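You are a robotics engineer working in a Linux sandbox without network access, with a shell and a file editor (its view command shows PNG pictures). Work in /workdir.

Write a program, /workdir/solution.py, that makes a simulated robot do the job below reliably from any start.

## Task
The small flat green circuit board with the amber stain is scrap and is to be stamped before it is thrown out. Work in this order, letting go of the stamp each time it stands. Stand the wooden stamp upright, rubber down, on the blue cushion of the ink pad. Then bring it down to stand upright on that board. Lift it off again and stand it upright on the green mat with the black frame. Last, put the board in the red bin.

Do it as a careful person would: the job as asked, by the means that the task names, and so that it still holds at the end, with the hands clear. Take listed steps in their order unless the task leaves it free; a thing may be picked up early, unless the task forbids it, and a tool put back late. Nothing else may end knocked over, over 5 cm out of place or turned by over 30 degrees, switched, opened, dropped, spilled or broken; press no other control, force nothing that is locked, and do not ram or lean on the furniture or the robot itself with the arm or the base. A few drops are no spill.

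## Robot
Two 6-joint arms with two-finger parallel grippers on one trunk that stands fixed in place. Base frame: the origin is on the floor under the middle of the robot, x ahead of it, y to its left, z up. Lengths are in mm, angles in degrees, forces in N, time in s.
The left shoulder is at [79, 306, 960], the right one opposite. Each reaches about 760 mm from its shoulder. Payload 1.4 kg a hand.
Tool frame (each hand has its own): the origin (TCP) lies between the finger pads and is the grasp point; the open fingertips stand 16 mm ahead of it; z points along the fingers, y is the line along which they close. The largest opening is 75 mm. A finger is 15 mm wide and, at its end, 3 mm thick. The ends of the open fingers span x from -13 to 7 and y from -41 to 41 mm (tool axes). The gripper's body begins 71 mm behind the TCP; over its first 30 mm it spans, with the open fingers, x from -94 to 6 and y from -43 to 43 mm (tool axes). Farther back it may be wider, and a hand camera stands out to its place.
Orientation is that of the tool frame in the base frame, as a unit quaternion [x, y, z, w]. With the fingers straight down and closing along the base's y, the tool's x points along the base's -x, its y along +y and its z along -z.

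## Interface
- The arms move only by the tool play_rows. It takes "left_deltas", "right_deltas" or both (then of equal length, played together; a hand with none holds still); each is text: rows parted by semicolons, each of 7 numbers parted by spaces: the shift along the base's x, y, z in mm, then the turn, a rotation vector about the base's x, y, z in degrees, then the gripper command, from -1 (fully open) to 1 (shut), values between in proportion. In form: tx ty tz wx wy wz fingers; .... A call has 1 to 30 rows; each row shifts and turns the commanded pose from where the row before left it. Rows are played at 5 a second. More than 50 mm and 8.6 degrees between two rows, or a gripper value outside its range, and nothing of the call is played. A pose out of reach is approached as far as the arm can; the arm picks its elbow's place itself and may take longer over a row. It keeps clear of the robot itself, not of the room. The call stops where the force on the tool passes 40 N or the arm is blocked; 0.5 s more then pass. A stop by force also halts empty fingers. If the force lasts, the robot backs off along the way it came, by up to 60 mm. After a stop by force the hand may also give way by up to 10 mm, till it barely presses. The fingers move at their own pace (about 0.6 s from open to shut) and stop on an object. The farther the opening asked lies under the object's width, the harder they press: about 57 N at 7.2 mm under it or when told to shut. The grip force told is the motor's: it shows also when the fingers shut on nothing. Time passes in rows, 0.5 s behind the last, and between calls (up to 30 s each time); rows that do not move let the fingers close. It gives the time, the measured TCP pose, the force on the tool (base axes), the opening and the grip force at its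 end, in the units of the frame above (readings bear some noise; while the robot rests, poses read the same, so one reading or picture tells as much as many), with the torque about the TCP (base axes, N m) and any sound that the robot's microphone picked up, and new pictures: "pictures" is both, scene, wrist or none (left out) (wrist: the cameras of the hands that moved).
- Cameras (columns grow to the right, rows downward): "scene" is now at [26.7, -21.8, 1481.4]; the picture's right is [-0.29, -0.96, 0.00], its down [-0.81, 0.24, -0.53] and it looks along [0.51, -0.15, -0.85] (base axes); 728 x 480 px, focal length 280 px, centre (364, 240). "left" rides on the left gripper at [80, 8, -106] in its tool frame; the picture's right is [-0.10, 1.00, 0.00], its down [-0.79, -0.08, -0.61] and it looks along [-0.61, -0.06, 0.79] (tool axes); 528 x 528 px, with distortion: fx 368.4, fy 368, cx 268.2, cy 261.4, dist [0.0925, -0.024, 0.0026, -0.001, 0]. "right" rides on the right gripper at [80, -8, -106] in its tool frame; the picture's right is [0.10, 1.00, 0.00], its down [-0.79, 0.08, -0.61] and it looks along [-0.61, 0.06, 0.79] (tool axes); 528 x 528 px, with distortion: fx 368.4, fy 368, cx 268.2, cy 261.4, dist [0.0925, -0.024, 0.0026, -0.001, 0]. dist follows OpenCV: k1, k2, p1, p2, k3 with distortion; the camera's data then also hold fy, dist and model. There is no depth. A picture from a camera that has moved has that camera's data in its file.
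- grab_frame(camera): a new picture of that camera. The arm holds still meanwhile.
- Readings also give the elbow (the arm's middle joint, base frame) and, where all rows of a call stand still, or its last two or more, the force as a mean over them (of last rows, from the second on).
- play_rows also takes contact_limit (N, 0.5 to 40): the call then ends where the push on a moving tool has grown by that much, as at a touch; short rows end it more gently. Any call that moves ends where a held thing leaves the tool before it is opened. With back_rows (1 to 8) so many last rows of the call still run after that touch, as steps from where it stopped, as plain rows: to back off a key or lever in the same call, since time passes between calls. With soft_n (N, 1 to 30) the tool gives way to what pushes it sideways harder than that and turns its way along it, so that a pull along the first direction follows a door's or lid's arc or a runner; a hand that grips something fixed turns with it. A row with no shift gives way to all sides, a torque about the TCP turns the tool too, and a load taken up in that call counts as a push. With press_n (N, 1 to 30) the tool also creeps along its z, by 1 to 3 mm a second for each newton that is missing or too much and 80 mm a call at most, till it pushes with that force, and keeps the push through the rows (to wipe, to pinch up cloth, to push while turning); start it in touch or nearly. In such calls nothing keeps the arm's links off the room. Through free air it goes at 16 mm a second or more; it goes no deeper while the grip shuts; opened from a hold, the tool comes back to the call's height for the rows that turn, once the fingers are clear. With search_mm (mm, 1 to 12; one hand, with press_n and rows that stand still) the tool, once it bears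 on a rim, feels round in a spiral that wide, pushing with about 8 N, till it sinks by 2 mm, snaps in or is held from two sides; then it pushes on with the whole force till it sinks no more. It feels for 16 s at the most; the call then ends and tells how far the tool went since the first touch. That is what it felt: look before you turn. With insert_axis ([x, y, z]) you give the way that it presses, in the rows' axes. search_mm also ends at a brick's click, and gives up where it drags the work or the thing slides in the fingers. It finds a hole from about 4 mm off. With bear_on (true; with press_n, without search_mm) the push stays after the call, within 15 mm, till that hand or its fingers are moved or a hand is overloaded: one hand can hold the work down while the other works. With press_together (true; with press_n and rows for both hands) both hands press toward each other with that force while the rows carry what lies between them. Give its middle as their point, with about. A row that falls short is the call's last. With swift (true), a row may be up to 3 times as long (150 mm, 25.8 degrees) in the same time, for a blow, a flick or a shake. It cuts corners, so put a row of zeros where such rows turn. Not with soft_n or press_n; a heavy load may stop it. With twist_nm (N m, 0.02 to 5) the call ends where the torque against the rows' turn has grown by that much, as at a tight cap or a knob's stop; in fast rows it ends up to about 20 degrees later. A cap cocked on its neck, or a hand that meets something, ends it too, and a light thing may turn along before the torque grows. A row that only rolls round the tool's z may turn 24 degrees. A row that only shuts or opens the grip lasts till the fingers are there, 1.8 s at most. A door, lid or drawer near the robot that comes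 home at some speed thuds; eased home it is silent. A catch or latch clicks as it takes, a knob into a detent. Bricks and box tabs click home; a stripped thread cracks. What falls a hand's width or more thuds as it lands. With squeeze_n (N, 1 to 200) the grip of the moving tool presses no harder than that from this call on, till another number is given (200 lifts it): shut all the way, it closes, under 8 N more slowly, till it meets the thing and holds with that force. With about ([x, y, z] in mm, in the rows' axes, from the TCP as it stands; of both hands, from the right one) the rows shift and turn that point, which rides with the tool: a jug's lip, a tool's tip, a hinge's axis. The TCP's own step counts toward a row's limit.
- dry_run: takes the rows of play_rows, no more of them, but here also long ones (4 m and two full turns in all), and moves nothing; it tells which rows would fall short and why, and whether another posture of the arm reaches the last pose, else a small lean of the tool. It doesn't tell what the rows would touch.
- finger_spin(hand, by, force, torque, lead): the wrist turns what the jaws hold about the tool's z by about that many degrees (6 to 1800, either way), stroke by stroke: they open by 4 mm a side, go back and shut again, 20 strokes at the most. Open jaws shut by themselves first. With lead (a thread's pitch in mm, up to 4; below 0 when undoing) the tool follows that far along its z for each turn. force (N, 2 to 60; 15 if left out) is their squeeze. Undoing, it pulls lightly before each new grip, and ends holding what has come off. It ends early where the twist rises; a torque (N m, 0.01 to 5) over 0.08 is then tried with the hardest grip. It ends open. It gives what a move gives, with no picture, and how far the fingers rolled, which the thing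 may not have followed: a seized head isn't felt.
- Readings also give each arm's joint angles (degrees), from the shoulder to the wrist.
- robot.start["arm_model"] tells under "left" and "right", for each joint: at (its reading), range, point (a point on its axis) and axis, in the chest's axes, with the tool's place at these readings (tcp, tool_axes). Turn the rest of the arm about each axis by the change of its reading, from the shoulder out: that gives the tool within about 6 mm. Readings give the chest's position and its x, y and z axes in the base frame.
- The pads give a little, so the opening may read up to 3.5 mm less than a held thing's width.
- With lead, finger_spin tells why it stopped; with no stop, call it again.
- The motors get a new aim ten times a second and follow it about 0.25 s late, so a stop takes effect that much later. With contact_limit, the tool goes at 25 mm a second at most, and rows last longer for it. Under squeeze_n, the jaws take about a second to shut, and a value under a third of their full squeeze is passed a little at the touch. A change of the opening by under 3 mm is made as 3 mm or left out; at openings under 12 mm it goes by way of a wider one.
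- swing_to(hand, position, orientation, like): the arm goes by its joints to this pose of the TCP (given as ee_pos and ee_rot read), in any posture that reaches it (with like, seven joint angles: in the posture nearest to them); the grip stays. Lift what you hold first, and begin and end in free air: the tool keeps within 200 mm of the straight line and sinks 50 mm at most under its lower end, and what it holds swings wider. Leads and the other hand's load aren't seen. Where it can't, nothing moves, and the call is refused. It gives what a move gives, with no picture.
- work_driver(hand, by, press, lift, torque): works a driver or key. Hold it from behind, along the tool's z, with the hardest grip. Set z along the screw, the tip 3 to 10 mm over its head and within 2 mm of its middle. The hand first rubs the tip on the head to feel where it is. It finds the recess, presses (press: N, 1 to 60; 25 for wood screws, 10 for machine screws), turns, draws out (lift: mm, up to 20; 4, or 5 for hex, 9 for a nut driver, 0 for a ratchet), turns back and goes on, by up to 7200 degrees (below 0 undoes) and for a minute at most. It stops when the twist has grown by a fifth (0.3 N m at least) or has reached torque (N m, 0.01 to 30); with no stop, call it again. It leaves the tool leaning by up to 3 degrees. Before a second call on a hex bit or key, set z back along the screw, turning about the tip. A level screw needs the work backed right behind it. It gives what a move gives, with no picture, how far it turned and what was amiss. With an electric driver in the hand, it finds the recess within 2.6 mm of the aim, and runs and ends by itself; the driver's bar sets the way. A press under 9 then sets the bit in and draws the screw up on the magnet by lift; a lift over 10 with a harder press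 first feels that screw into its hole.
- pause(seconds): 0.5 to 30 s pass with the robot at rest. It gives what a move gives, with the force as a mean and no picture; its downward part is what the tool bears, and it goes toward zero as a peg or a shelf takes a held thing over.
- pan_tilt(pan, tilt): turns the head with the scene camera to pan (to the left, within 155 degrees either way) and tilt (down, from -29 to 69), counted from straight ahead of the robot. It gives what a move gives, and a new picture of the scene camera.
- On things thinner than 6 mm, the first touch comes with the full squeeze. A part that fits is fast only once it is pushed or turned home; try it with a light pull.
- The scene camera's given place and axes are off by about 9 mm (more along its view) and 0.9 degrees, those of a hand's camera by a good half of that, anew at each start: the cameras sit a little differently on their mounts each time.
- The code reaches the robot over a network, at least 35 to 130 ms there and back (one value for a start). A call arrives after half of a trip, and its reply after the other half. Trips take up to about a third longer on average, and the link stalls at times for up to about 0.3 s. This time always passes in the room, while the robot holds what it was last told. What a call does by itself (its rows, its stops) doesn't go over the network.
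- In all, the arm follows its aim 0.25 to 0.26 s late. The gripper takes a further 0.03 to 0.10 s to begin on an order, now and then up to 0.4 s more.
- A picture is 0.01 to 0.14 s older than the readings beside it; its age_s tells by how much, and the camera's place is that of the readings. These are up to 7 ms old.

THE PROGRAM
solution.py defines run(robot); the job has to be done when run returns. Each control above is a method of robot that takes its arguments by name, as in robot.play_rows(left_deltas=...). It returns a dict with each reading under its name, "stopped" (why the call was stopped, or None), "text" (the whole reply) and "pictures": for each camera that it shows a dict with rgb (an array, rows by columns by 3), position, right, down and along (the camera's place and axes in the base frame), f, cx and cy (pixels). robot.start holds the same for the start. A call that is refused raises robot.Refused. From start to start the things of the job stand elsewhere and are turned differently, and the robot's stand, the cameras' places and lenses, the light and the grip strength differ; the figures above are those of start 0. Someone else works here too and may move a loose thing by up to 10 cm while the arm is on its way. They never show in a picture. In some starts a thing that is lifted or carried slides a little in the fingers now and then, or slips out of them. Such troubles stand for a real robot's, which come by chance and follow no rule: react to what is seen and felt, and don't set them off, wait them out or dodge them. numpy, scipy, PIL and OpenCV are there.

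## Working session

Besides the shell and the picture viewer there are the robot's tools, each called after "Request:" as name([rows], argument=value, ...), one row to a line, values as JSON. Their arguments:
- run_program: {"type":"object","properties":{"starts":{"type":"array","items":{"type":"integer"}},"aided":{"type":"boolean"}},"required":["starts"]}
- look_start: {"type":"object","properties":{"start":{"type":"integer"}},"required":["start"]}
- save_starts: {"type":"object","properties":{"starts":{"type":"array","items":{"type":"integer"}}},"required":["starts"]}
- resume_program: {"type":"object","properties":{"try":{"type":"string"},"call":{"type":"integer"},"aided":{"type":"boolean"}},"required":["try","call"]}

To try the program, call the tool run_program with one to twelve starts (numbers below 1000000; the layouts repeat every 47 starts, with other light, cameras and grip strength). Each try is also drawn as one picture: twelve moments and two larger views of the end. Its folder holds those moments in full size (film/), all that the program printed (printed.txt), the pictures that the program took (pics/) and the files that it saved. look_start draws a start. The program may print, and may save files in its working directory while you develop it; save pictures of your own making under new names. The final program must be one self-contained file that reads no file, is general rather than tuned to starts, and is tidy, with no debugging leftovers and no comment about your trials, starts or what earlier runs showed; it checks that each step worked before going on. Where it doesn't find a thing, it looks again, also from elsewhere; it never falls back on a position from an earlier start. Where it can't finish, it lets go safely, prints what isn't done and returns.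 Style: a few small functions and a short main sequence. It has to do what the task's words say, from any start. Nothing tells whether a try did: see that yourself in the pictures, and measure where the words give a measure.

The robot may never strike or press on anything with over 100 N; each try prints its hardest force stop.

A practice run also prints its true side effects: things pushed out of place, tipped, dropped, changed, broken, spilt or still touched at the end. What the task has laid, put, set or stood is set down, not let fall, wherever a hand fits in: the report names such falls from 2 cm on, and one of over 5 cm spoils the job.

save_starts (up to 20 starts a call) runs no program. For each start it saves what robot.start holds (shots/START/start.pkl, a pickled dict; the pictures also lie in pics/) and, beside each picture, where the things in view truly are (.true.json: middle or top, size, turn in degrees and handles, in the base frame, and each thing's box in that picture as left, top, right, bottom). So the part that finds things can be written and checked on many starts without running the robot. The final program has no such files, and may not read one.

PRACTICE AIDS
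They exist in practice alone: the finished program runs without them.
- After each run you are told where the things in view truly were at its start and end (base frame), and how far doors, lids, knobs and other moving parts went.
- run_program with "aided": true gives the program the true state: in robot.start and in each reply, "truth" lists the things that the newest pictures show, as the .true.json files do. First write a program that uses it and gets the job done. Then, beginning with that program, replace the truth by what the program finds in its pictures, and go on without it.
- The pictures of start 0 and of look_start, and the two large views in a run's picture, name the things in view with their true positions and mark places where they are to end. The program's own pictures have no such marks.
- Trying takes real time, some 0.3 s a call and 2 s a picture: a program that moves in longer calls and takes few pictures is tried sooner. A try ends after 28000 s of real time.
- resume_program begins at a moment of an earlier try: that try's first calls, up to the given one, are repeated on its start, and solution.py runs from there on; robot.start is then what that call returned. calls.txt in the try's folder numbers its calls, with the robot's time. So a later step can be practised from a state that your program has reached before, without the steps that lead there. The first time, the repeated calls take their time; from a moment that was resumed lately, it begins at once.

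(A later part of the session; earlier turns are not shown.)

View /workdir/v/a.png

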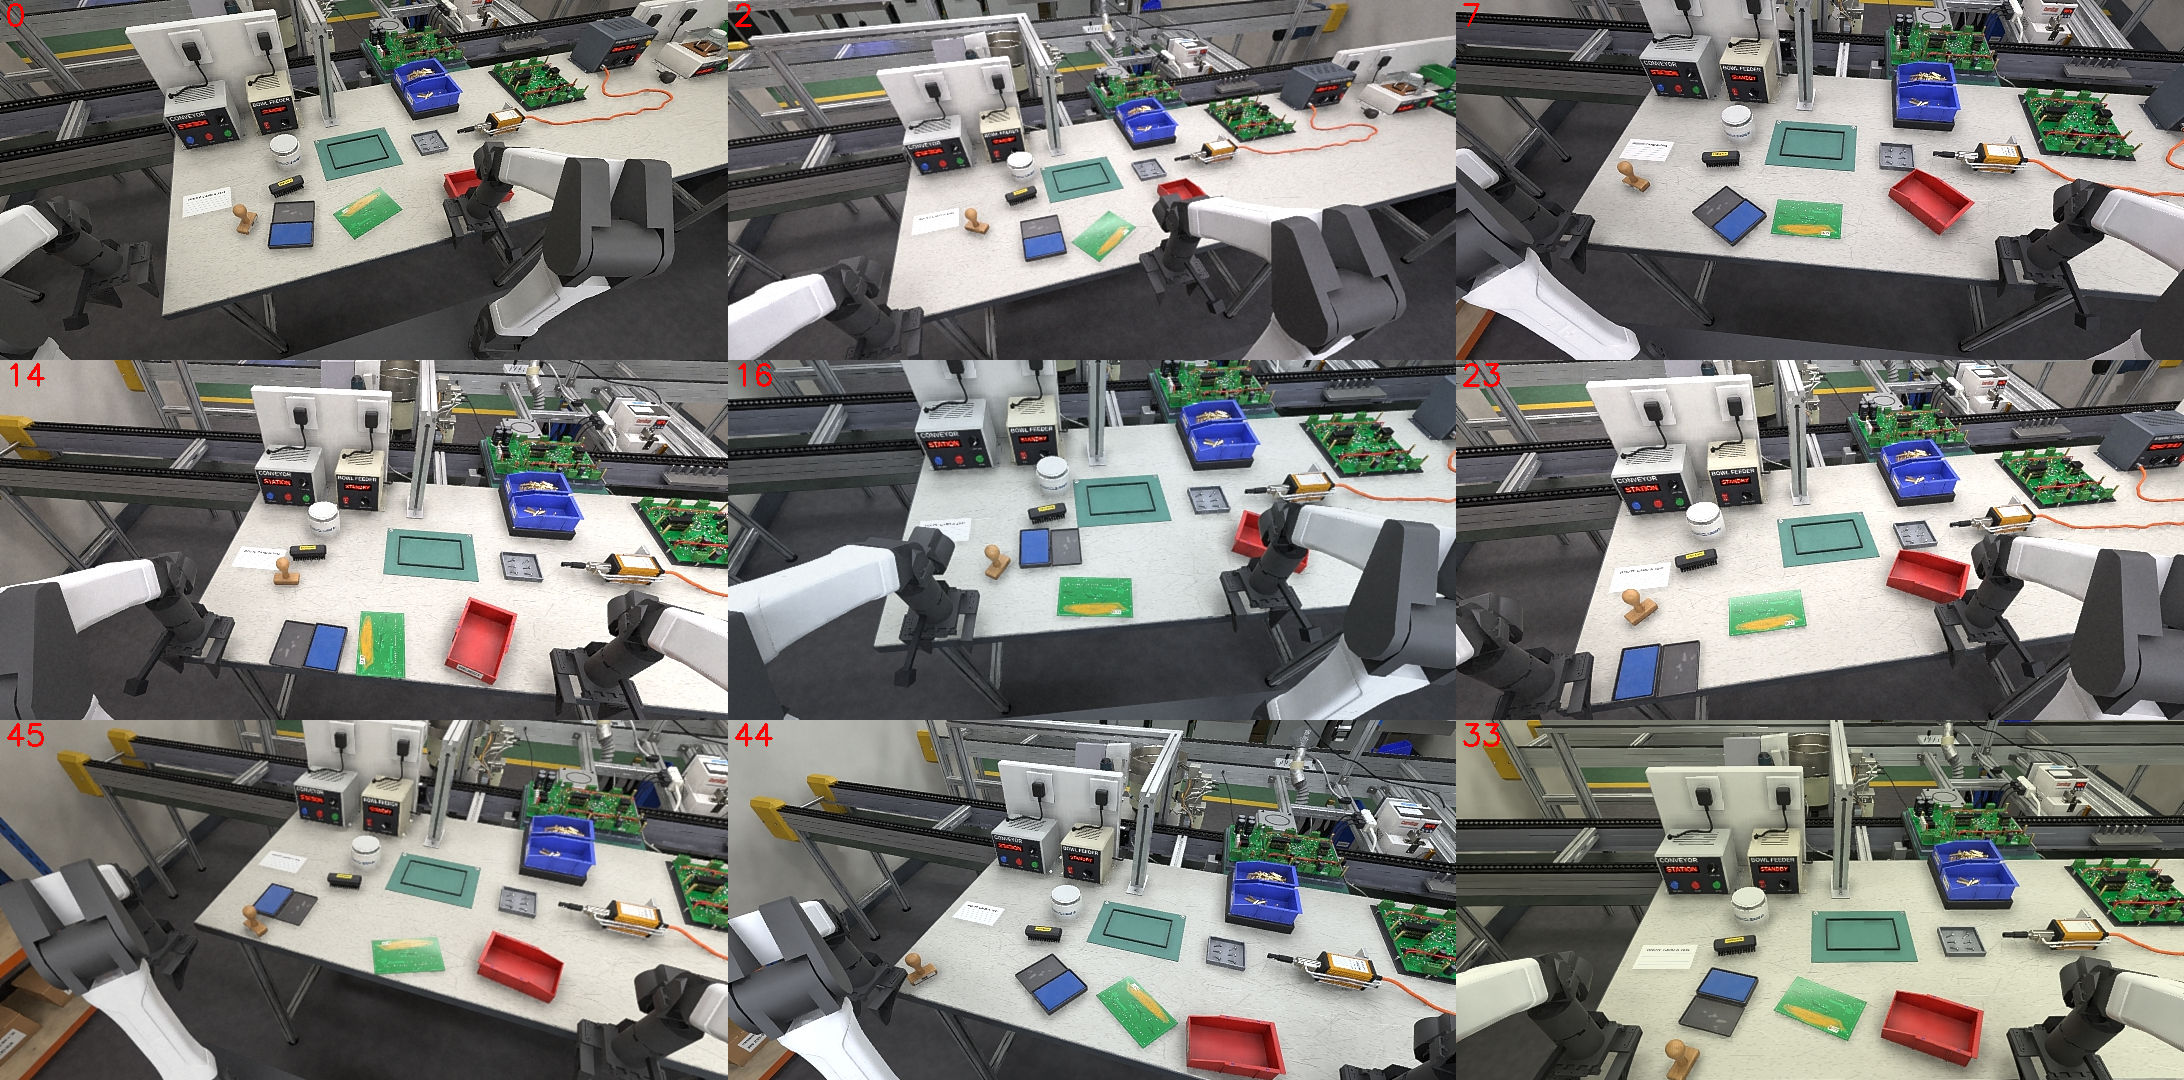

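View /workdir/v/b.png

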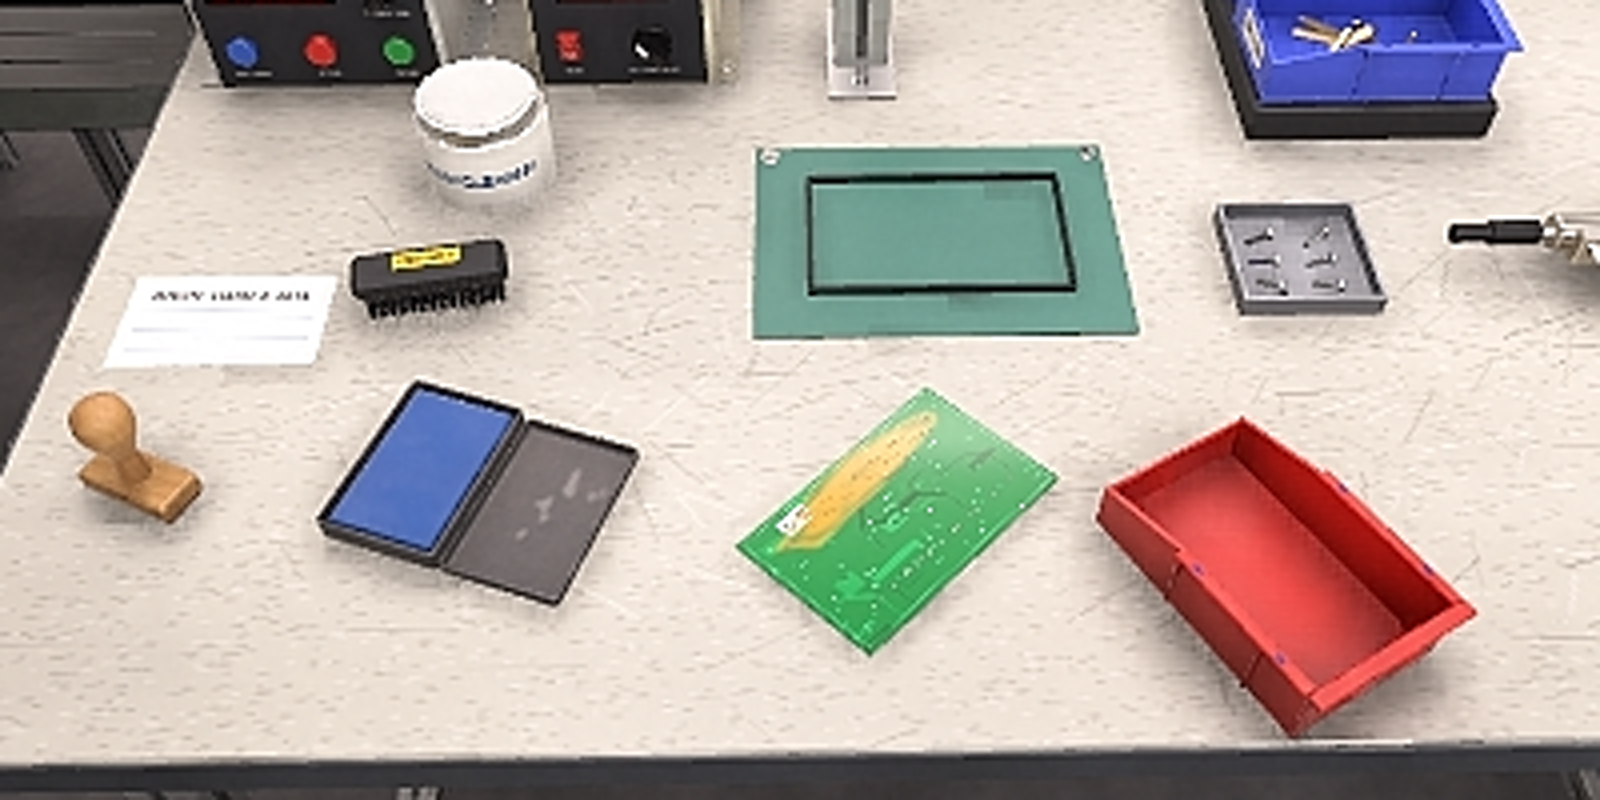

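```bash
cd /workdir; cat > kin0.py <<'E'
import pickle,numpy as np
from scipy.spatial.transform import Rotation as Rot
np.set_printoptions(precision=2,suppress=True,linewidth=200)
def fk(m,q,full=False):
    R=np.eye(3);p=np.zeros(3);pts=[];ax=[]
    for a,pt,d in zip(m['axis'],m['point'],np.radians(np.array(q)-m['at'])):
        a=np.array(a);pt=np.array(pt)
        pts.append(R@pt+p);ax.append(R@a)
        r=Rot.from_rotvec(a*d).as_matrix()
        p=p+R@(pt-r@pt);R=R@r
    o=(R@np.array(m['tcp'])+p+[0,0,960],R@np.array(m['tool_axes']).T)
    return o+(np.array(pts),np.array(ax)) if full else o
if __name__=='__main__':
    S=[pickle.load(open(f'shots/{i}/start.pkl','rb')) for i in range(60)]
    for h in ('left','right'):
        m=S[0]['arm_model'][h]
        for i in (0,1,2,5,7,15,16,44):
            s=S[i];p,R=fk(m,s[h+'_joint angles'])
            print(h,i,p-s[h+'_ee_pos'],np.degrees((Rot.from_matrix(R)*Rot.from_quat(s[h+'_ee_rot']).inv()).as_rotvec()))
        for i in (0,1):
            p,R,P,A=fk(S[i]['arm_model'][h],[0,0,0,0,0,90,0],True);print(p,R.ravel());print(np.hstack([P,A]))
    for s in S[:12]:
        c=s['pictures'];print(c['scene']['f'],[ (c[h]['f'],c[h]['cx'],c[h]['cy'],c[h]['dist'][0]) for h in ('left','right')], Rot.from_quat(s['right_ee_rot']).inv().apply(c['right']['position']-s['right_ee_pos']),c['scene']['position'])
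E
python3 kin0.py
```

```text
left 0 [-0.31  0.02 -0.02] [ 0.02  0.09 -0.02]
left 1 [-0.05  0.16 -0.26] [-0.    0.08 -0.02]
left 2 [ 0.31 -0.32  0.18] [-0.15 -0.13  0.02]
left 5 [0.14 0.09 0.32] [-0.05 -0.11 -0.11]
left 7 [-0.29  0.2  -0.21] [-0.1   0.07 -0.03]
left 15 [0.05 0.09 0.28] [ 0.02 -0.01 -0.01]
left 16 [-0.28 -0.11 -0.17] [0.04 0.05 0.  ]
left 44 [ 0.04 -0.46 -0.33] [-0.06 -0.04  0.  ]
[  64.13  299.99 1709.23] [ 1. -0.  0.  0.  1. -0. -0.  0.  1.]
[[ 60.   300.   -40.9    0.     0.    -1.  ]
 [ 80.   299.93  -0.    -0.     1.     0.  ]
 [ 80.   299.93   0.     0.     0.     0.  ]
 [ 80.02 299.93 263.98  -0.     1.    -0.  ]
 [ 20.06 299.94 508.99  -0.     1.    -0.  ]
 [-19.44 300.03 582.99  -1.    -0.     0.  ]
 [ 20.04 299.94 618.29  -0.     0.    -1.  ]]
[  63.99  300.03 1709.19] [ 1.  0. -0. -0.  1. -0. -0.  0.  1.]
[[ 60.   300.   -40.9    0.     0.    -1.  ]
 [ 79.98 300.     0.     0.     1.     0.  ]
 [ 79.98 300.     0.     0.     0.     0.  ]
 [ 80.   299.95 263.99   0.     1.     0.  ]
 [ 20.03 299.96 508.94   0.     1.    -0.  ]
 [-19.53 299.99 582.94  -1.     0.    -0.  ]
 [ 19.98 300.05 618.15   0.     0.    -1.  ]]
right 0 [-0.07  0.05  0.12] [ 0.03 -0.02 -0.01]
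right 1 [-0.   -0.16  0.21] [0.04 0.   0.06]
right 2 [0.33 0.07 0.17] [ 0.03 -0.01  0.  ]
right 5 [0.02 0.02 0.07] [ 0.08 -0.06  0.03]
right 7 [ 0.05 -0.33  0.17] [-0.13 -0.08 -0.06]
right 15 [-0.16  0.26  0.15] [0.07 0.08 0.16]
right 16 [0.07 0.07 0.4 ] [ 0.08 -0.05  0.13]
right 44 [-0.28 -0.25 -0.4 ] [-0.02  0.08  0.04]
[  63.91 -300.02 1709.4 ] [ 1.  0. -0. -0.  1.  0.  0. -0.  1.]
[[  60.   -300.    -40.9     0.      0.      1.  ]
 [  79.97 -300.03    0.      0.      1.      0.  ]
 [  79.97 -300.03    0.      0.      0.      0.  ]
 [  79.93 -299.96  264.02    0.      1.     -0.  ]
 [  19.89 -299.96  509.1     0.      1.     -0.  ]
 [ -19.63 -300.    583.16    1.     -0.      0.  ]
 [  19.9  -299.96  618.4    -0.      0.      1.  ]]
[  64.07 -300.   1709.27] [ 1.  0.  0. -0.  1. -0. -0.  0.  1.]
[[  60.   -300.    -40.9     0.      0.      1.  ]
 [  80.04 -299.95    0.      0.      1.      0.  ]
 [  80.04 -299.95    0.      0.      0.      0.  ]
 [  80.02 -299.93  263.99    0.      1.     -0.  ]
 [  20.05 -299.99  508.97    0.      1.      0.  ]
 [ -19.46 -299.96  582.98    1.     -0.     -0.  ]
 [  20.04 -300.02  618.28    0.     -0.      1.  ]]
279.7 [(368.4, 268.2, 261.4, np.float64(0.0925)), (368.4, 268.2, 261.4, np.float64(0.0925))] [  79.41   -7.18 -105.86] [  26.7  -21.8 1481.4]
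340.5 [(368.4, 268.2, 261.4, np.float64(0.0925)), (368.4, 268.2, 261.4, np.float64(0.0925))] [  79.54   -7.29 -105.76] [  36.5   -1.5 1488.2]
287.4 [(368.4, 268.2, 261.4, np.float64(0.0925)), (368.4, 268.2, 261.4, np.float64(0.0925))] [  78.6    -8.12 -105.67] [  35.1  -25.  1491.9]
285.4 [(368.4, 268.2, 261.4, np.float64(0.0925)), (368.4, 268.2, 261.4, np.float64(0.0925))] [  79.94   -7.01 -105.7 ] [  37.9   -3.8 1490.7]
334.8 [(368.4, 268.2, 261.4, np.float64(0.0925)), (368.4, 268.2, 261.4, np.float64(0.0925))] [  79.84   -6.85 -105.41] [  36.8   -6.3 1489.4]
369.7 [(368.4, 268.2, 261.4, np.float64(0.0925)), (368.4, 268.2, 261.4, np.float64(0.0925))] [  80.3    -7.85 -105.81] [  25.7  -25.4 1481.4]
301.9 [(368.4, 268.2, 261.4, np.float64(0.0925)), (368.4, 268.2, 261.4, np.float64(0.0925))] [  79.19   -8.58 -105.46] [  30.9    4.1 1482.6]
304.1 [(368.4, 268.2, 261.4, np.float64(0.0925)), (368.4, 268.2, 261.4, np.float64(0.0925))] [  80.15   -8.51 -105.6 ] [  27.6    6.9 1479.4]
318.0 [(368.4, 268.2, 261.4, np.float64(0.0925)), (368.4, 268.2, 261.4, np.float64(0.0925))] [  80.26   -8.35 -105.69] [  45.4   -9.8 1502.7]
273.0 [(368.4, 268.2, 261.4, np.float64(0.0925)), (368.4, 268.2, 261.4, np.float64(0.0925))] [  80.07   -8.02 -105.55] [  31.4   -7.6 1483.4]
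360.0 [(368.4, 268.2, 261.4, np.float64(0.0925)), (368.4, 268.2, 261.4, np.float64(0.0925))] [  79.94   -7.68 -106.09] [  33.1   -8.7 1485.3]
287.8 [(368.4, 268.2, 261.4, np.float64(0.0925)), (368.4, 268.2, 261.4, np.float64(0.0925))] [  80.4    -7.83 -105.69] [  38.6  -10.  1492.3]
```

```bash
cd /workdir; cat > ex0.py <<'E'
import pickle, time, os
import numpy as np
from scipy.spatial.transform import Rotation as Rot
np.set_printoptions(precision=1,suppress=True,linewidth=200)
DOWN=np.diag([-1.,1,-1])
def rz(a): return Rot.from_euler('z',a,degrees=True).as_matrix()
def ry(a): return Rot.from_euler('y',a,degrees=True).as_matrix()
def aim(az,tilt): return rz(az)@ry(-tilt)@DOWN
LOG=[]
class Arm:
    def __init__(s,robot,h):
        s.r=robot;s.h=h;s.last=robot.start
        s.p=np.array(robot.start[h+'_ee_pos']);s.R=Rot.from_quat(robot.start[h+'_ee_rot']).as_matrix();s.g=-1
    def move(s,p,R=None,g=None,step=40,hold=0,tag='',**kw):
        p=np.array(p,float);R=s.R if R is None else R
        s.g=s.g if g is None else g
        d=p-s.p;w=np.degrees(Rot.from_matrix(R@s.R.T).as_rotvec())
        n=int(max(1,np.ceil(np.linalg.norm(d)/step),np.ceil(np.linalg.norm(w)/7)))
        rows=[' '.join('%.3f'%v for v in [*d/n,*w/n,s.g])]*n+['0 0 0 0 0 0 %.2f'%s.g]*hold
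        r=s.r.play_rows(**{s.h+'_deltas':';'.join(rows)},**kw)
        s.p,s.R=p,R;s.last=r
        e=np.degrees((Rot.from_quat(r[s.h+'_ee_rot'])*Rot.from_matrix(R).inv()).as_rotvec())
        print(tag,s.h[0],'t',r['t'],'cmd',p,'err',np.array(r[s.h+'_ee_pos'])-p,e,'F',r[s.h+'_force'],'w',r[s.h+'_grip_width'],r['stopped'])
        LOG.append((tag,s.h,p,R,r))
        return r
def save():
    pickle.dump(LOG,open('log.pkl','wb'))
E
cat > e1.py <<'E'
def run(robot):
    print(os.getcwd(), [m for m in dir(robot) if not m.startswith('_')])
    T={t['name']+('_top' if 'top' in t else ''):t for t in robot.start['truth']}
    L,R=Arm(robot,'left'),Arm(robot,'right')
    LOG.append(('start','',0,0,robot.start))
    r=L.move(L.p+[0,0,30]); print(r['text']); print(r.keys())
    for i in range(2): L.move(L.p)
    R.move(R.p+[0,0,30])
    st=np.array(T['rubber stamp']['handles'][0]);pad=np.array(T['ink pad_top']['top']);b=np.array(T['freshly soldered board']['centre']);m=np.array(T['cleaning jig']['centre']);bn=np.array(T['red reject bin']['centre'])
    for a,ts in ((L,[st,pad,b]),(R,[bn,b])):
        for t in ts:
            for az,tilt,h in ((0,0,130),(40,15,130),(-40,15,130)):
                base=np.array([60,300 if a is L else -300])
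                az0=np.degrees(np.arctan2(*(t[:2]-base)[::-1]))
                RR=aim(az0+az,tilt)
                p=np.array([t[0],t[1],885+h])-rz(az0+az)@[70+tilt*3,0,0]
                a.move(p,RR,pictures='wrist',hold=2,tag='look')
        a.move([260,460 if a is L else -460,1030],DOWN,pictures='both',tag='home')
    print(robot.dry_run(right_deltas='430 260 -80 0 -40 0 -1')['text'])
    save()
E
cat ex0.py e1.py > solution.py
```

```text
(no output)
```

Request:
run_program(starts=[1], aided=true)

```text
start 1: the program ran to its end; ended at 49 s after 22 calls; force stops 0; side effects: none; picture: runs/005_start1/film.png
truly, at the start (base frame, mm): rubber stamp middle [488.0, 361.0, 924.0], turned 64.0 degrees; ink pad top [493.0, 203.0, 899.0], turned 160.0 degrees; freshly soldered board middle [464.0, -64.0, 887.0], turned 136.0 degrees; cleaning jig middle [690.0, -100.0, 889.0], turned -90.0 degrees; red reject bin top [414.0, -255.0, 888.0], turned -150.0 degrees; red reject bin middle [413.0, -256.0, 907.0], turned -150.0 degrees; ink pad middle [481.0, 169.0, 893.0], turned 160.0 degrees; route card middle [620.0, 350.0, 886.0], turned -90.0 degrees; driver spindle middle [655.0, -455.0, 916.0], slid to -0.0 (shut 0.0, open 8.0); hexagon socket middle [655.0, -431.0, 916.0], turned to 0.0 degrees (shut 0.0, open 360.0); steel screw middle [636.0, -345.0, 891.0], turned -41.0 degrees
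truly, at the end (base frame, mm): rubber stamp middle [488.0, 361.0, 924.0], turned 64.0 degrees; ink pad top [493.0, 203.0, 899.0], turned 160.0 degrees; freshly soldered board middle [464.0, -64.0, 887.0], turned 136.0 degrees; cleaning jig middle [690.0, -100.0, 889.0], turned -90.0 degrees; red reject bin top [414.0, -255.0, 888.0], turned -150.0 degrees; red reject bin middle [413.0, -256.0, 907.0], turned -150.0 degrees; driver spindle middle [655.0, -455.0, 916.0], slid to -0.0 (shut 0.0, open 8.0); hexagon socket middle [655.0, -431.0, 916.0], turned to 0.0 degrees (shut 0.0, open 360.0); amber standoff driver middle [673.0, -570.0, 913.0], turned -180.0 degrees; route card middle [620.0, 350.0, 886.0], turned -90.0 degrees
truly, parts that move: driver spindle slides from 0 (shut) to 8 (open) mm: -0 at the start, -0 to -0 on the way, -0 at the end; hexagon socket turns from 0 (shut) to 360 (open) degrees: 0 at the start, 0 to 0 on the way, 0 at the end; conveyor main switch turns from -45 (shut) to 45 (open) degrees: 45 at the start, 45 to 45 on the way, 45 at the end; red stop button slides from 0 (shut) to 4 (open) mm: -0 at the start, -0 to -0 on the way, -0 at the end; blue return button slides from 0 (shut) to 4 (open) mm: -0 at the start, -0 to -0 on the way, -0 at the end; green send button slides from 0 (shut) to 4 (open) mm: -0 at the start, -0 to -0 on the way, -0 at the end; bowl feeder switch turns from -12 (shut) to 12 (open) degrees: -12 at the start, -12 to -12 on the way, -12 at the end; feed rate dial turns from -45 (shut) to 45 (open) degrees: -45 at the start, -45 to -45 on the way, -45 at the end
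force', 'right_wrist_torque', 'right_grip_width', 'right_finger_force', 'right_joint angles', 'right_elbow', "left joints allow a turn about the tool's z of", 'chest position', 'chest axes', 'head pan, tilt', 'truth', 'pictures'])
 l t 1.5 cmd [ 257.1  476.1 1062.9] err [ -0.8  -0.6 -29.6] [-0.1  0.2  0. ] F [-2.0, -0.9, -2.5] w 75.1 None
 l t 2.3 cmd [ 257.1  476.1 1062.9] err [ -0.8  -0.6 -29.6] [-0.1  0.2  0. ] F [-1.9, -0.7, -2.3] w 75.1 None
 r t 3.0 cmd [ 236.9 -459.8 1063.6] err [  0.1   0.1 -30. ] [-0.  0.  0.] F [0.5, -0.2, -1.1] w 75.1 None
look l t 5.2 cmd [ 418.7  351.1 1015. ] err [ -4.5  -0.8 -26.9] [ 0.  -0.3 -0.3] F [-4.9, -0.5, -2.3] w 75.1 None
look l t 7.6 cmd [ 411.2  275.4 1015. ] err [  0.2  -0.2 -31.4] [-0.2  0.6 -0.4] F [4.3, 0.3, 1.9] w 75.1 None
look l t 10.9 cmd [ 390.4  421.8 1015. ] err [ -0.4  -1.2 -28.2] [ 0.4 -0.2 -0. ] F [-0.3, -2.1, 0.8] w 75.1 None
look l t 13.1 cmd [ 424.7  218.3 1015. ] err [ -3.   1. -28.] [-0.4 -0.4 -0.3] F [-6.4, 2.2, -2.0] w 75.1 None
look l t 15.5 cmd [ 390.9  150.1 1015. ] err [  0.8   0.1 -31.7] [ 0.2  0.5 -0.1] F [3.2, -0.7, 0.9] w 75.1 None
look l t 18.9 cmd [ 423.2  294.4 1015. ] err [ -0.9  -0.2 -28. ] [ 0.1 -0.2 -0. ] F [-5.1, -0.1, -2.6] w 75.1 None
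look l t 20.7 cmd [ 412.   -17.1 1015. ] err [  3.9 103.1 -26.8] [-4.3 -3.8 -3.9] F [-12.1, 7.6, -5.3] w 75.1 None
look l t 23.1 cmd [ 349.1  -59.9 1015. ] err [  4.5 103.1 -33.2] [ 0.5 -4.6 -3.9] F [3.5, -2.7, 2.0] w 75.1 None
look l t 26.5 cmd [ 448.    49.9 1015. ] err [  1.3 105.3 -27.7] [-5.  -1.6 -3.5] F [-1.6, 0.0, -0.8] w 75.1 None
home l t 29.4 cmd [ 260.  460. 1030.] err [  0.6 103.6 -29.2] [-0.2 -5.7 -4. ] F [-3.8, -4.9, -3.3] w 75.1 None
look r t 31.6 cmd [ 343.5 -264.7 1015. ] err [ -2.3   2.1 -28.1] [0.3 0.  0.1] F [-4.4, -1.4, -1.7] w 75.1 None
look r t 34.0 cmd [ 334.7 -340.2 1015. ] err [  1.3   0.4 -29.5] [-0.1  0.3 -0.2] F [3.2, 0.2, 1.9] w 75.1 None
look r t 37.4 cmd [ 316.4 -193.5 1015. ] err [ -1.9  -0.5 -29.8] [0.4 0.1 0. ] F [-2.5, -1.5, -1.9] w 75.1 None
look r t 39.9 cmd [ 403.6  -99.3 1015. ] err [ -8.2 -10.  -28.5] [-0.1 -1.9 -5.3] F [-4.9, -3.0, -3.2] w 75.1 None
look r t 42.3 cmd [ 425.2 -172.3 1015. ] err [ -6.2  -7.9 -33.6] [ 0.9  0.8 -5. ] F [4.8, 1.9, 1.7] w 75.1 None
look r t 45.6 cmd [ 350.6  -44.6 1015. ] err [ -7.5  -7.2 -28.5] [ 0.8 -1.4 -4.7] F [-2.7, -3.5, -2.5] w 75.1 None
home r t 48.4 cmd [ 260. -460. 1030.] err [ -8.   -7.8 -29.5] [-0.7 -1.3 -4.8] F [-2.5, 3.3, -2.7] w 75.1 None
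every row is in reach
```

```bash
cd /workdir; ls runs/005_start1 runs/005_start1/pics; head -c 3000 runs/005_start1/printed.txt; head -8 runs/005_start1/calls.txt | cut -c1-300; python3 - <<'E'
import pickle
L=pickle.load(open('runs/005_start1/log.pkl','rb'))
for l in L:
    t=l[4]['text']; 
    print(l[0],[x for x in t.split('\n') if not x.startswith(('left_','right_','chest','head','t:','truth'))][:4] if l[0]!='start' else '')
E
```

```text
runs/005_start1:
calls.txt
film
film.png
log.pkl
pics
printed.txt
solution.py

runs/005_start1/pics:
000_left.json
000_left.png
000_right.json
000_right.png
000_scene.json
000_scene.png
005_left.json
005_left.png
007_left.json
007_left.png
008_left.json
008_left.png
010_left.json
010_left.png
011_left.json
011_left.png
012_left.json
012_left.png
014_left.json
014_left.png
015_left.json
015_left.png
016_left.json
016_left.png
018_left.json
018_left.png
018_scene.json
018_scene.png
019_right.json
019_right.png
020_right.json
020_right.png
021_right.json
021_right.png
023_right.json
023_right.png
024_right.json
024_right.png
025_right.json
025_right.png
027_right.json
027_right.png
027_scene.json
027_scene.png
/workdir/runs/005_start1 ['Refused', 'start']
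 l t 0.8 cmd [ 257.1  476.1 1062.9] err [ -0.9  -0.6 -29.7] [-0.1  0.2  0. ] F [-2.9, -2.3, -2.1] w 75.1 None
t: 0.8
left_ee_pos: [256.2, 475.5, 1033.2]
left_ee_rot: [-0.002, 1.0, 0.006, -0.002]
left_force: [-2.9, -2.3, -2.1]
left_wrist_torque: [-0.03, -0.05, -0.03]
left_grip_width: 75.1
left_finger_force: 0.0
left_joint angles: [-35.8, 6.5, 0.0, 85.6, 87.7, 90.7, -35.6]
left_elbow: [100.0, 328.9, 1222.1]
left hand out of reach, approached as far as the arm can: row 1 (row 1: joint 4 at its end (1 is at the shoulder); short by 29.0 mm and 0.0 degrees)
right_ee_pos: [237.0, -459.7, 1033.6]
right_ee_rot: [0.004, 1.0, 0.004, 0.0]
right_force: [0.0, 0.6, -0.1]
right_wrist_torque: [0.0, 0.03, 0.0]
right_grip_width: 75.1
right_finger_force: 0.1
right_joint angles: [-36.2, 1.5, 0.0, 90.8, 88.0, 89.6, -35.8]
right_elbow: [82.0, -315.9, 1223.9]
left joints allow a turn about the tool's z of: [80.0, -160.0]
chest position: [-0.1, 0.1, 959.9]
chest axes: [[1.0, 0.0, 0.0], [0.0, 1.0, 0.0], [0.0, 0.0, 1.0]]
head pan, tilt: [-1.0, 52.6]
dict_keys(['stopped', 'text', 't', 'left_ee_pos', 'left_ee_rot', 'left_force', 'left_wrist_torque', 'left_grip_width', 'left_finger_force', 'left_joint angles', 'left_elbow', 'left hand out of reach, approached as far as the arm can', 'right_ee_pos', 'right_ee_rot', 'right_force', 'right_wrist_torque', 'right_grip_width', 'right_finger_force', 'right_joint angles', 'right_elbow', "left joints allow a turn about the tool's z of", 'chest position', 'chest axes', 'head pan, tilt', 'truth', 'pictures'])
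 l t 1.5 cmd [ 257.1  476.1 1062.9] err [ -0.8  -0.6 -29.6] [-0.1  0.2  0. ] F [-2.0, -0.9, -2.5] w 75.1 None
 l t 2.3 cmd [ 257.1  476.1 1062.9] err [ -0.8  -0.6 -29.6] [-0.1  0.2  0. ] F [-1.9, -0.7, -2.3] w 75.1 None
 r t 3.0 cmd [ 236.9 -459.8 1063.6] err [  0.1   0.1 -30. ] [-0.  0.  0.] F [0.5, -0.2, -1.1] w 75.1 None
look l t 5.2 cmd [ 418.7  351.1 1015. ] err [ -4.5  -0.8 -26.9] [ 0.  -0.3 -0.3] F [-4.9, -0.5, -2.3] w 75.1 None
look l t 7.6 cmd [ 411.2  275.4 1015. ] err [  0.2  -0.2 -31.4] [-0.2  0.6 -0.4] F [4.3, 0.3, 1.9] w 75.1 None
look l t 10.9 cmd [ 390.4  421.8 1015. ] err [ -0.4  -1.2 -28.2] [ 0.4 -0.2 -0. ] F [-0.3, -2.1, 0.8] w 75.1 None
look l t 13.1 cmd [ 424.7  218.3 1015. ] err [ -3.   1. -28.] [-0.4 -0.4 -0.3] F [-6.4, 2.2, -2.0] w 75.1 None
look l t 15.5 cmd [ 390.9  150.1 1015. ] err [  0.8   0.1 -31.7] [ 0.2  0.5 -0.1] F [3.2, -0.7, 0.9] w 75.1 None
look l t 18.9 cmd [ 423.2  294.4 1015. ] err [ -0.9  -0.2 -28. ] [ 0.1 -0.2 -0. ] F [-5.1, -0.1, -2.6] w 75.1 None
look l t 20.7 cmd [ 412.   -17.1 1015. ] err [  3.9 103.1 -26.8] [-4.3 -3.8 -3.9] F [-12.1, 7.6, -5.3] w 75.1 None
look l t 23.1 cmd [ 349.1  -59.9 1015. ] err [  4.5 103.1 -33.2] [ 0.5 -4.6 -3.9] F [3.5, -2.7, 2.0] w 75.1 None
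look l t 26.5 cmd [ 448.    49.9 1015. ] err [  1.3 105.3 -27.7] [-5.  -1.6 -3.5] F [-1.6, 0.0, -0.8] w 75.1 None
home l t 29.4 cmd [ 260.  460. 1030.] err [  0.6 103.6 -29.2] [-1 0.8 s play_rows
2 1.5 s play_rows
3 2.3 s play_rows
4 3.0 s play_rows
5 5.2 s play_rows
6 7.6 s play_rows
7 10.9 s play_rows
8 13.1 s play_rows
start 
 ['left hand out of reach, approached as far as the arm can: row 1 (row 1: joint 4 at its end (1 is at the shoulder); short by 29.0 mm and 0.0 degrees)', "left joints allow a turn about the tool's z of: [80.0, -160.0]"]
 ["left joints allow a turn about the tool's z of: [80.0, -160.0]"]
 ["left joints allow a turn about the tool's z of: [80.0, -160.0]"]
 ['right hand out of reach, approached as far as the arm can: row 1 (row 1: joint 4 at its end (1 is at the shoulder); short by 30.0 mm and 0.0 degrees)', "right joints allow a turn about the tool's z of: [130.0, -40.0]"]
look ["left joints allow a turn about the tool's z of: [120.0, -120.0]"]
look ["left joints allow a turn about the tool's z of: [180.0, -60.0]"]
look ["left joints allow a turn about the tool's z of: [60.0, -180.0]"]
look ["left joints allow a turn about the tool's z of: [120.0, -120.0]"]
look ["left joints allow a turn about the tool's z of: [180.0, -60.0]"]
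look ["left joints allow a turn about the tool's z of: [60.0, -180.0]"]
look ['left hand out of reach, approached as far as the arm can: row 6 (row 6: joint 4 at its end (1 is at the shoulder); short by 26.0 mm and 2.0 degrees)', "left joints allow a turn about the tool's z of: [100.0, -130.0]"]
look ["left joints allow a turn about the tool's z of: [160.0, -80.0]"]
look ["left joints allow a turn about the tool's z of: [50.0, -190.0]"]
home ["left joints allow a turn about the tool's z of: [60.0, -180.0]"]
look ["right joints allow a turn about the tool's z of: [120.0, -120.0]"]
look ["right joints allow a turn about the tool's z of: [180.0, -60.0]"]
look ["right joints allow a turn about the tool's z of: [60.0, -180.0]"]
look ['right hand out of reach, approached as far as the arm can: row 10 (row 10: joint 4 at its end (1 is at the shoulder); short by 11.0 mm and 5.0 degrees)', "right joints allow a turn about the tool's z of: [110.0, -120.0]"]
look ["right joints allow a turn about the tool's z of: [170.0, -70.0]"]
look ["right joints allow a turn about the tool's z of: [60.0, -180.0]"]
home ["right joints allow a turn about the tool's z of: [160.0, -90.0]"]
```

```bash
cd /workdir; cat > mont.py <<'E'
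import sys,cv2,numpy as np
# mont.py out cols scale files...
out,cols,sc=sys.argv[1],int(sys.argv[2]),float(sys.argv[3])
ims=[]
for f in sys.argv[4:]:
    im=cv2.imread(f)
    if 'scene' not in f and im.shape[0]==528: im=im[::-1,::-1].copy()
    im=cv2.resize(im,None,fx=sc,fy=sc,interpolation=cv2.INTER_AREA if sc<1 else cv2.INTER_CUBIC)
    cv2.putText(im,f.split('/')[-1][:-4],(4,16),0,0.5,(0,255,255),1);ims.append(im)
H=max(i.shape[0] for i in ims);W=max(i.shape[1] for i in ims)
ims=[cv2.copyMakeBorder(i,0,H-i.shape[0],0,W-i.shape[1],0) for i in ims]
while len(ims)%cols: ims.append(ims[0]*0)
cv2.imwrite(out,np.vstack([np.hstack(ims[k:k+cols]) for k in range(0,len(ims),cols)]))
E
P=runs/005_start1/pics; python3 mont.py v/a.png 3 1 $P/005_left.png $P/007_left.png $P/010_left.png $P/019_right.png $P/020_right.png $P/021_right.png $P/023_right.png $P/024_right.png $P/025_right.png
```

```text
(no output)
```

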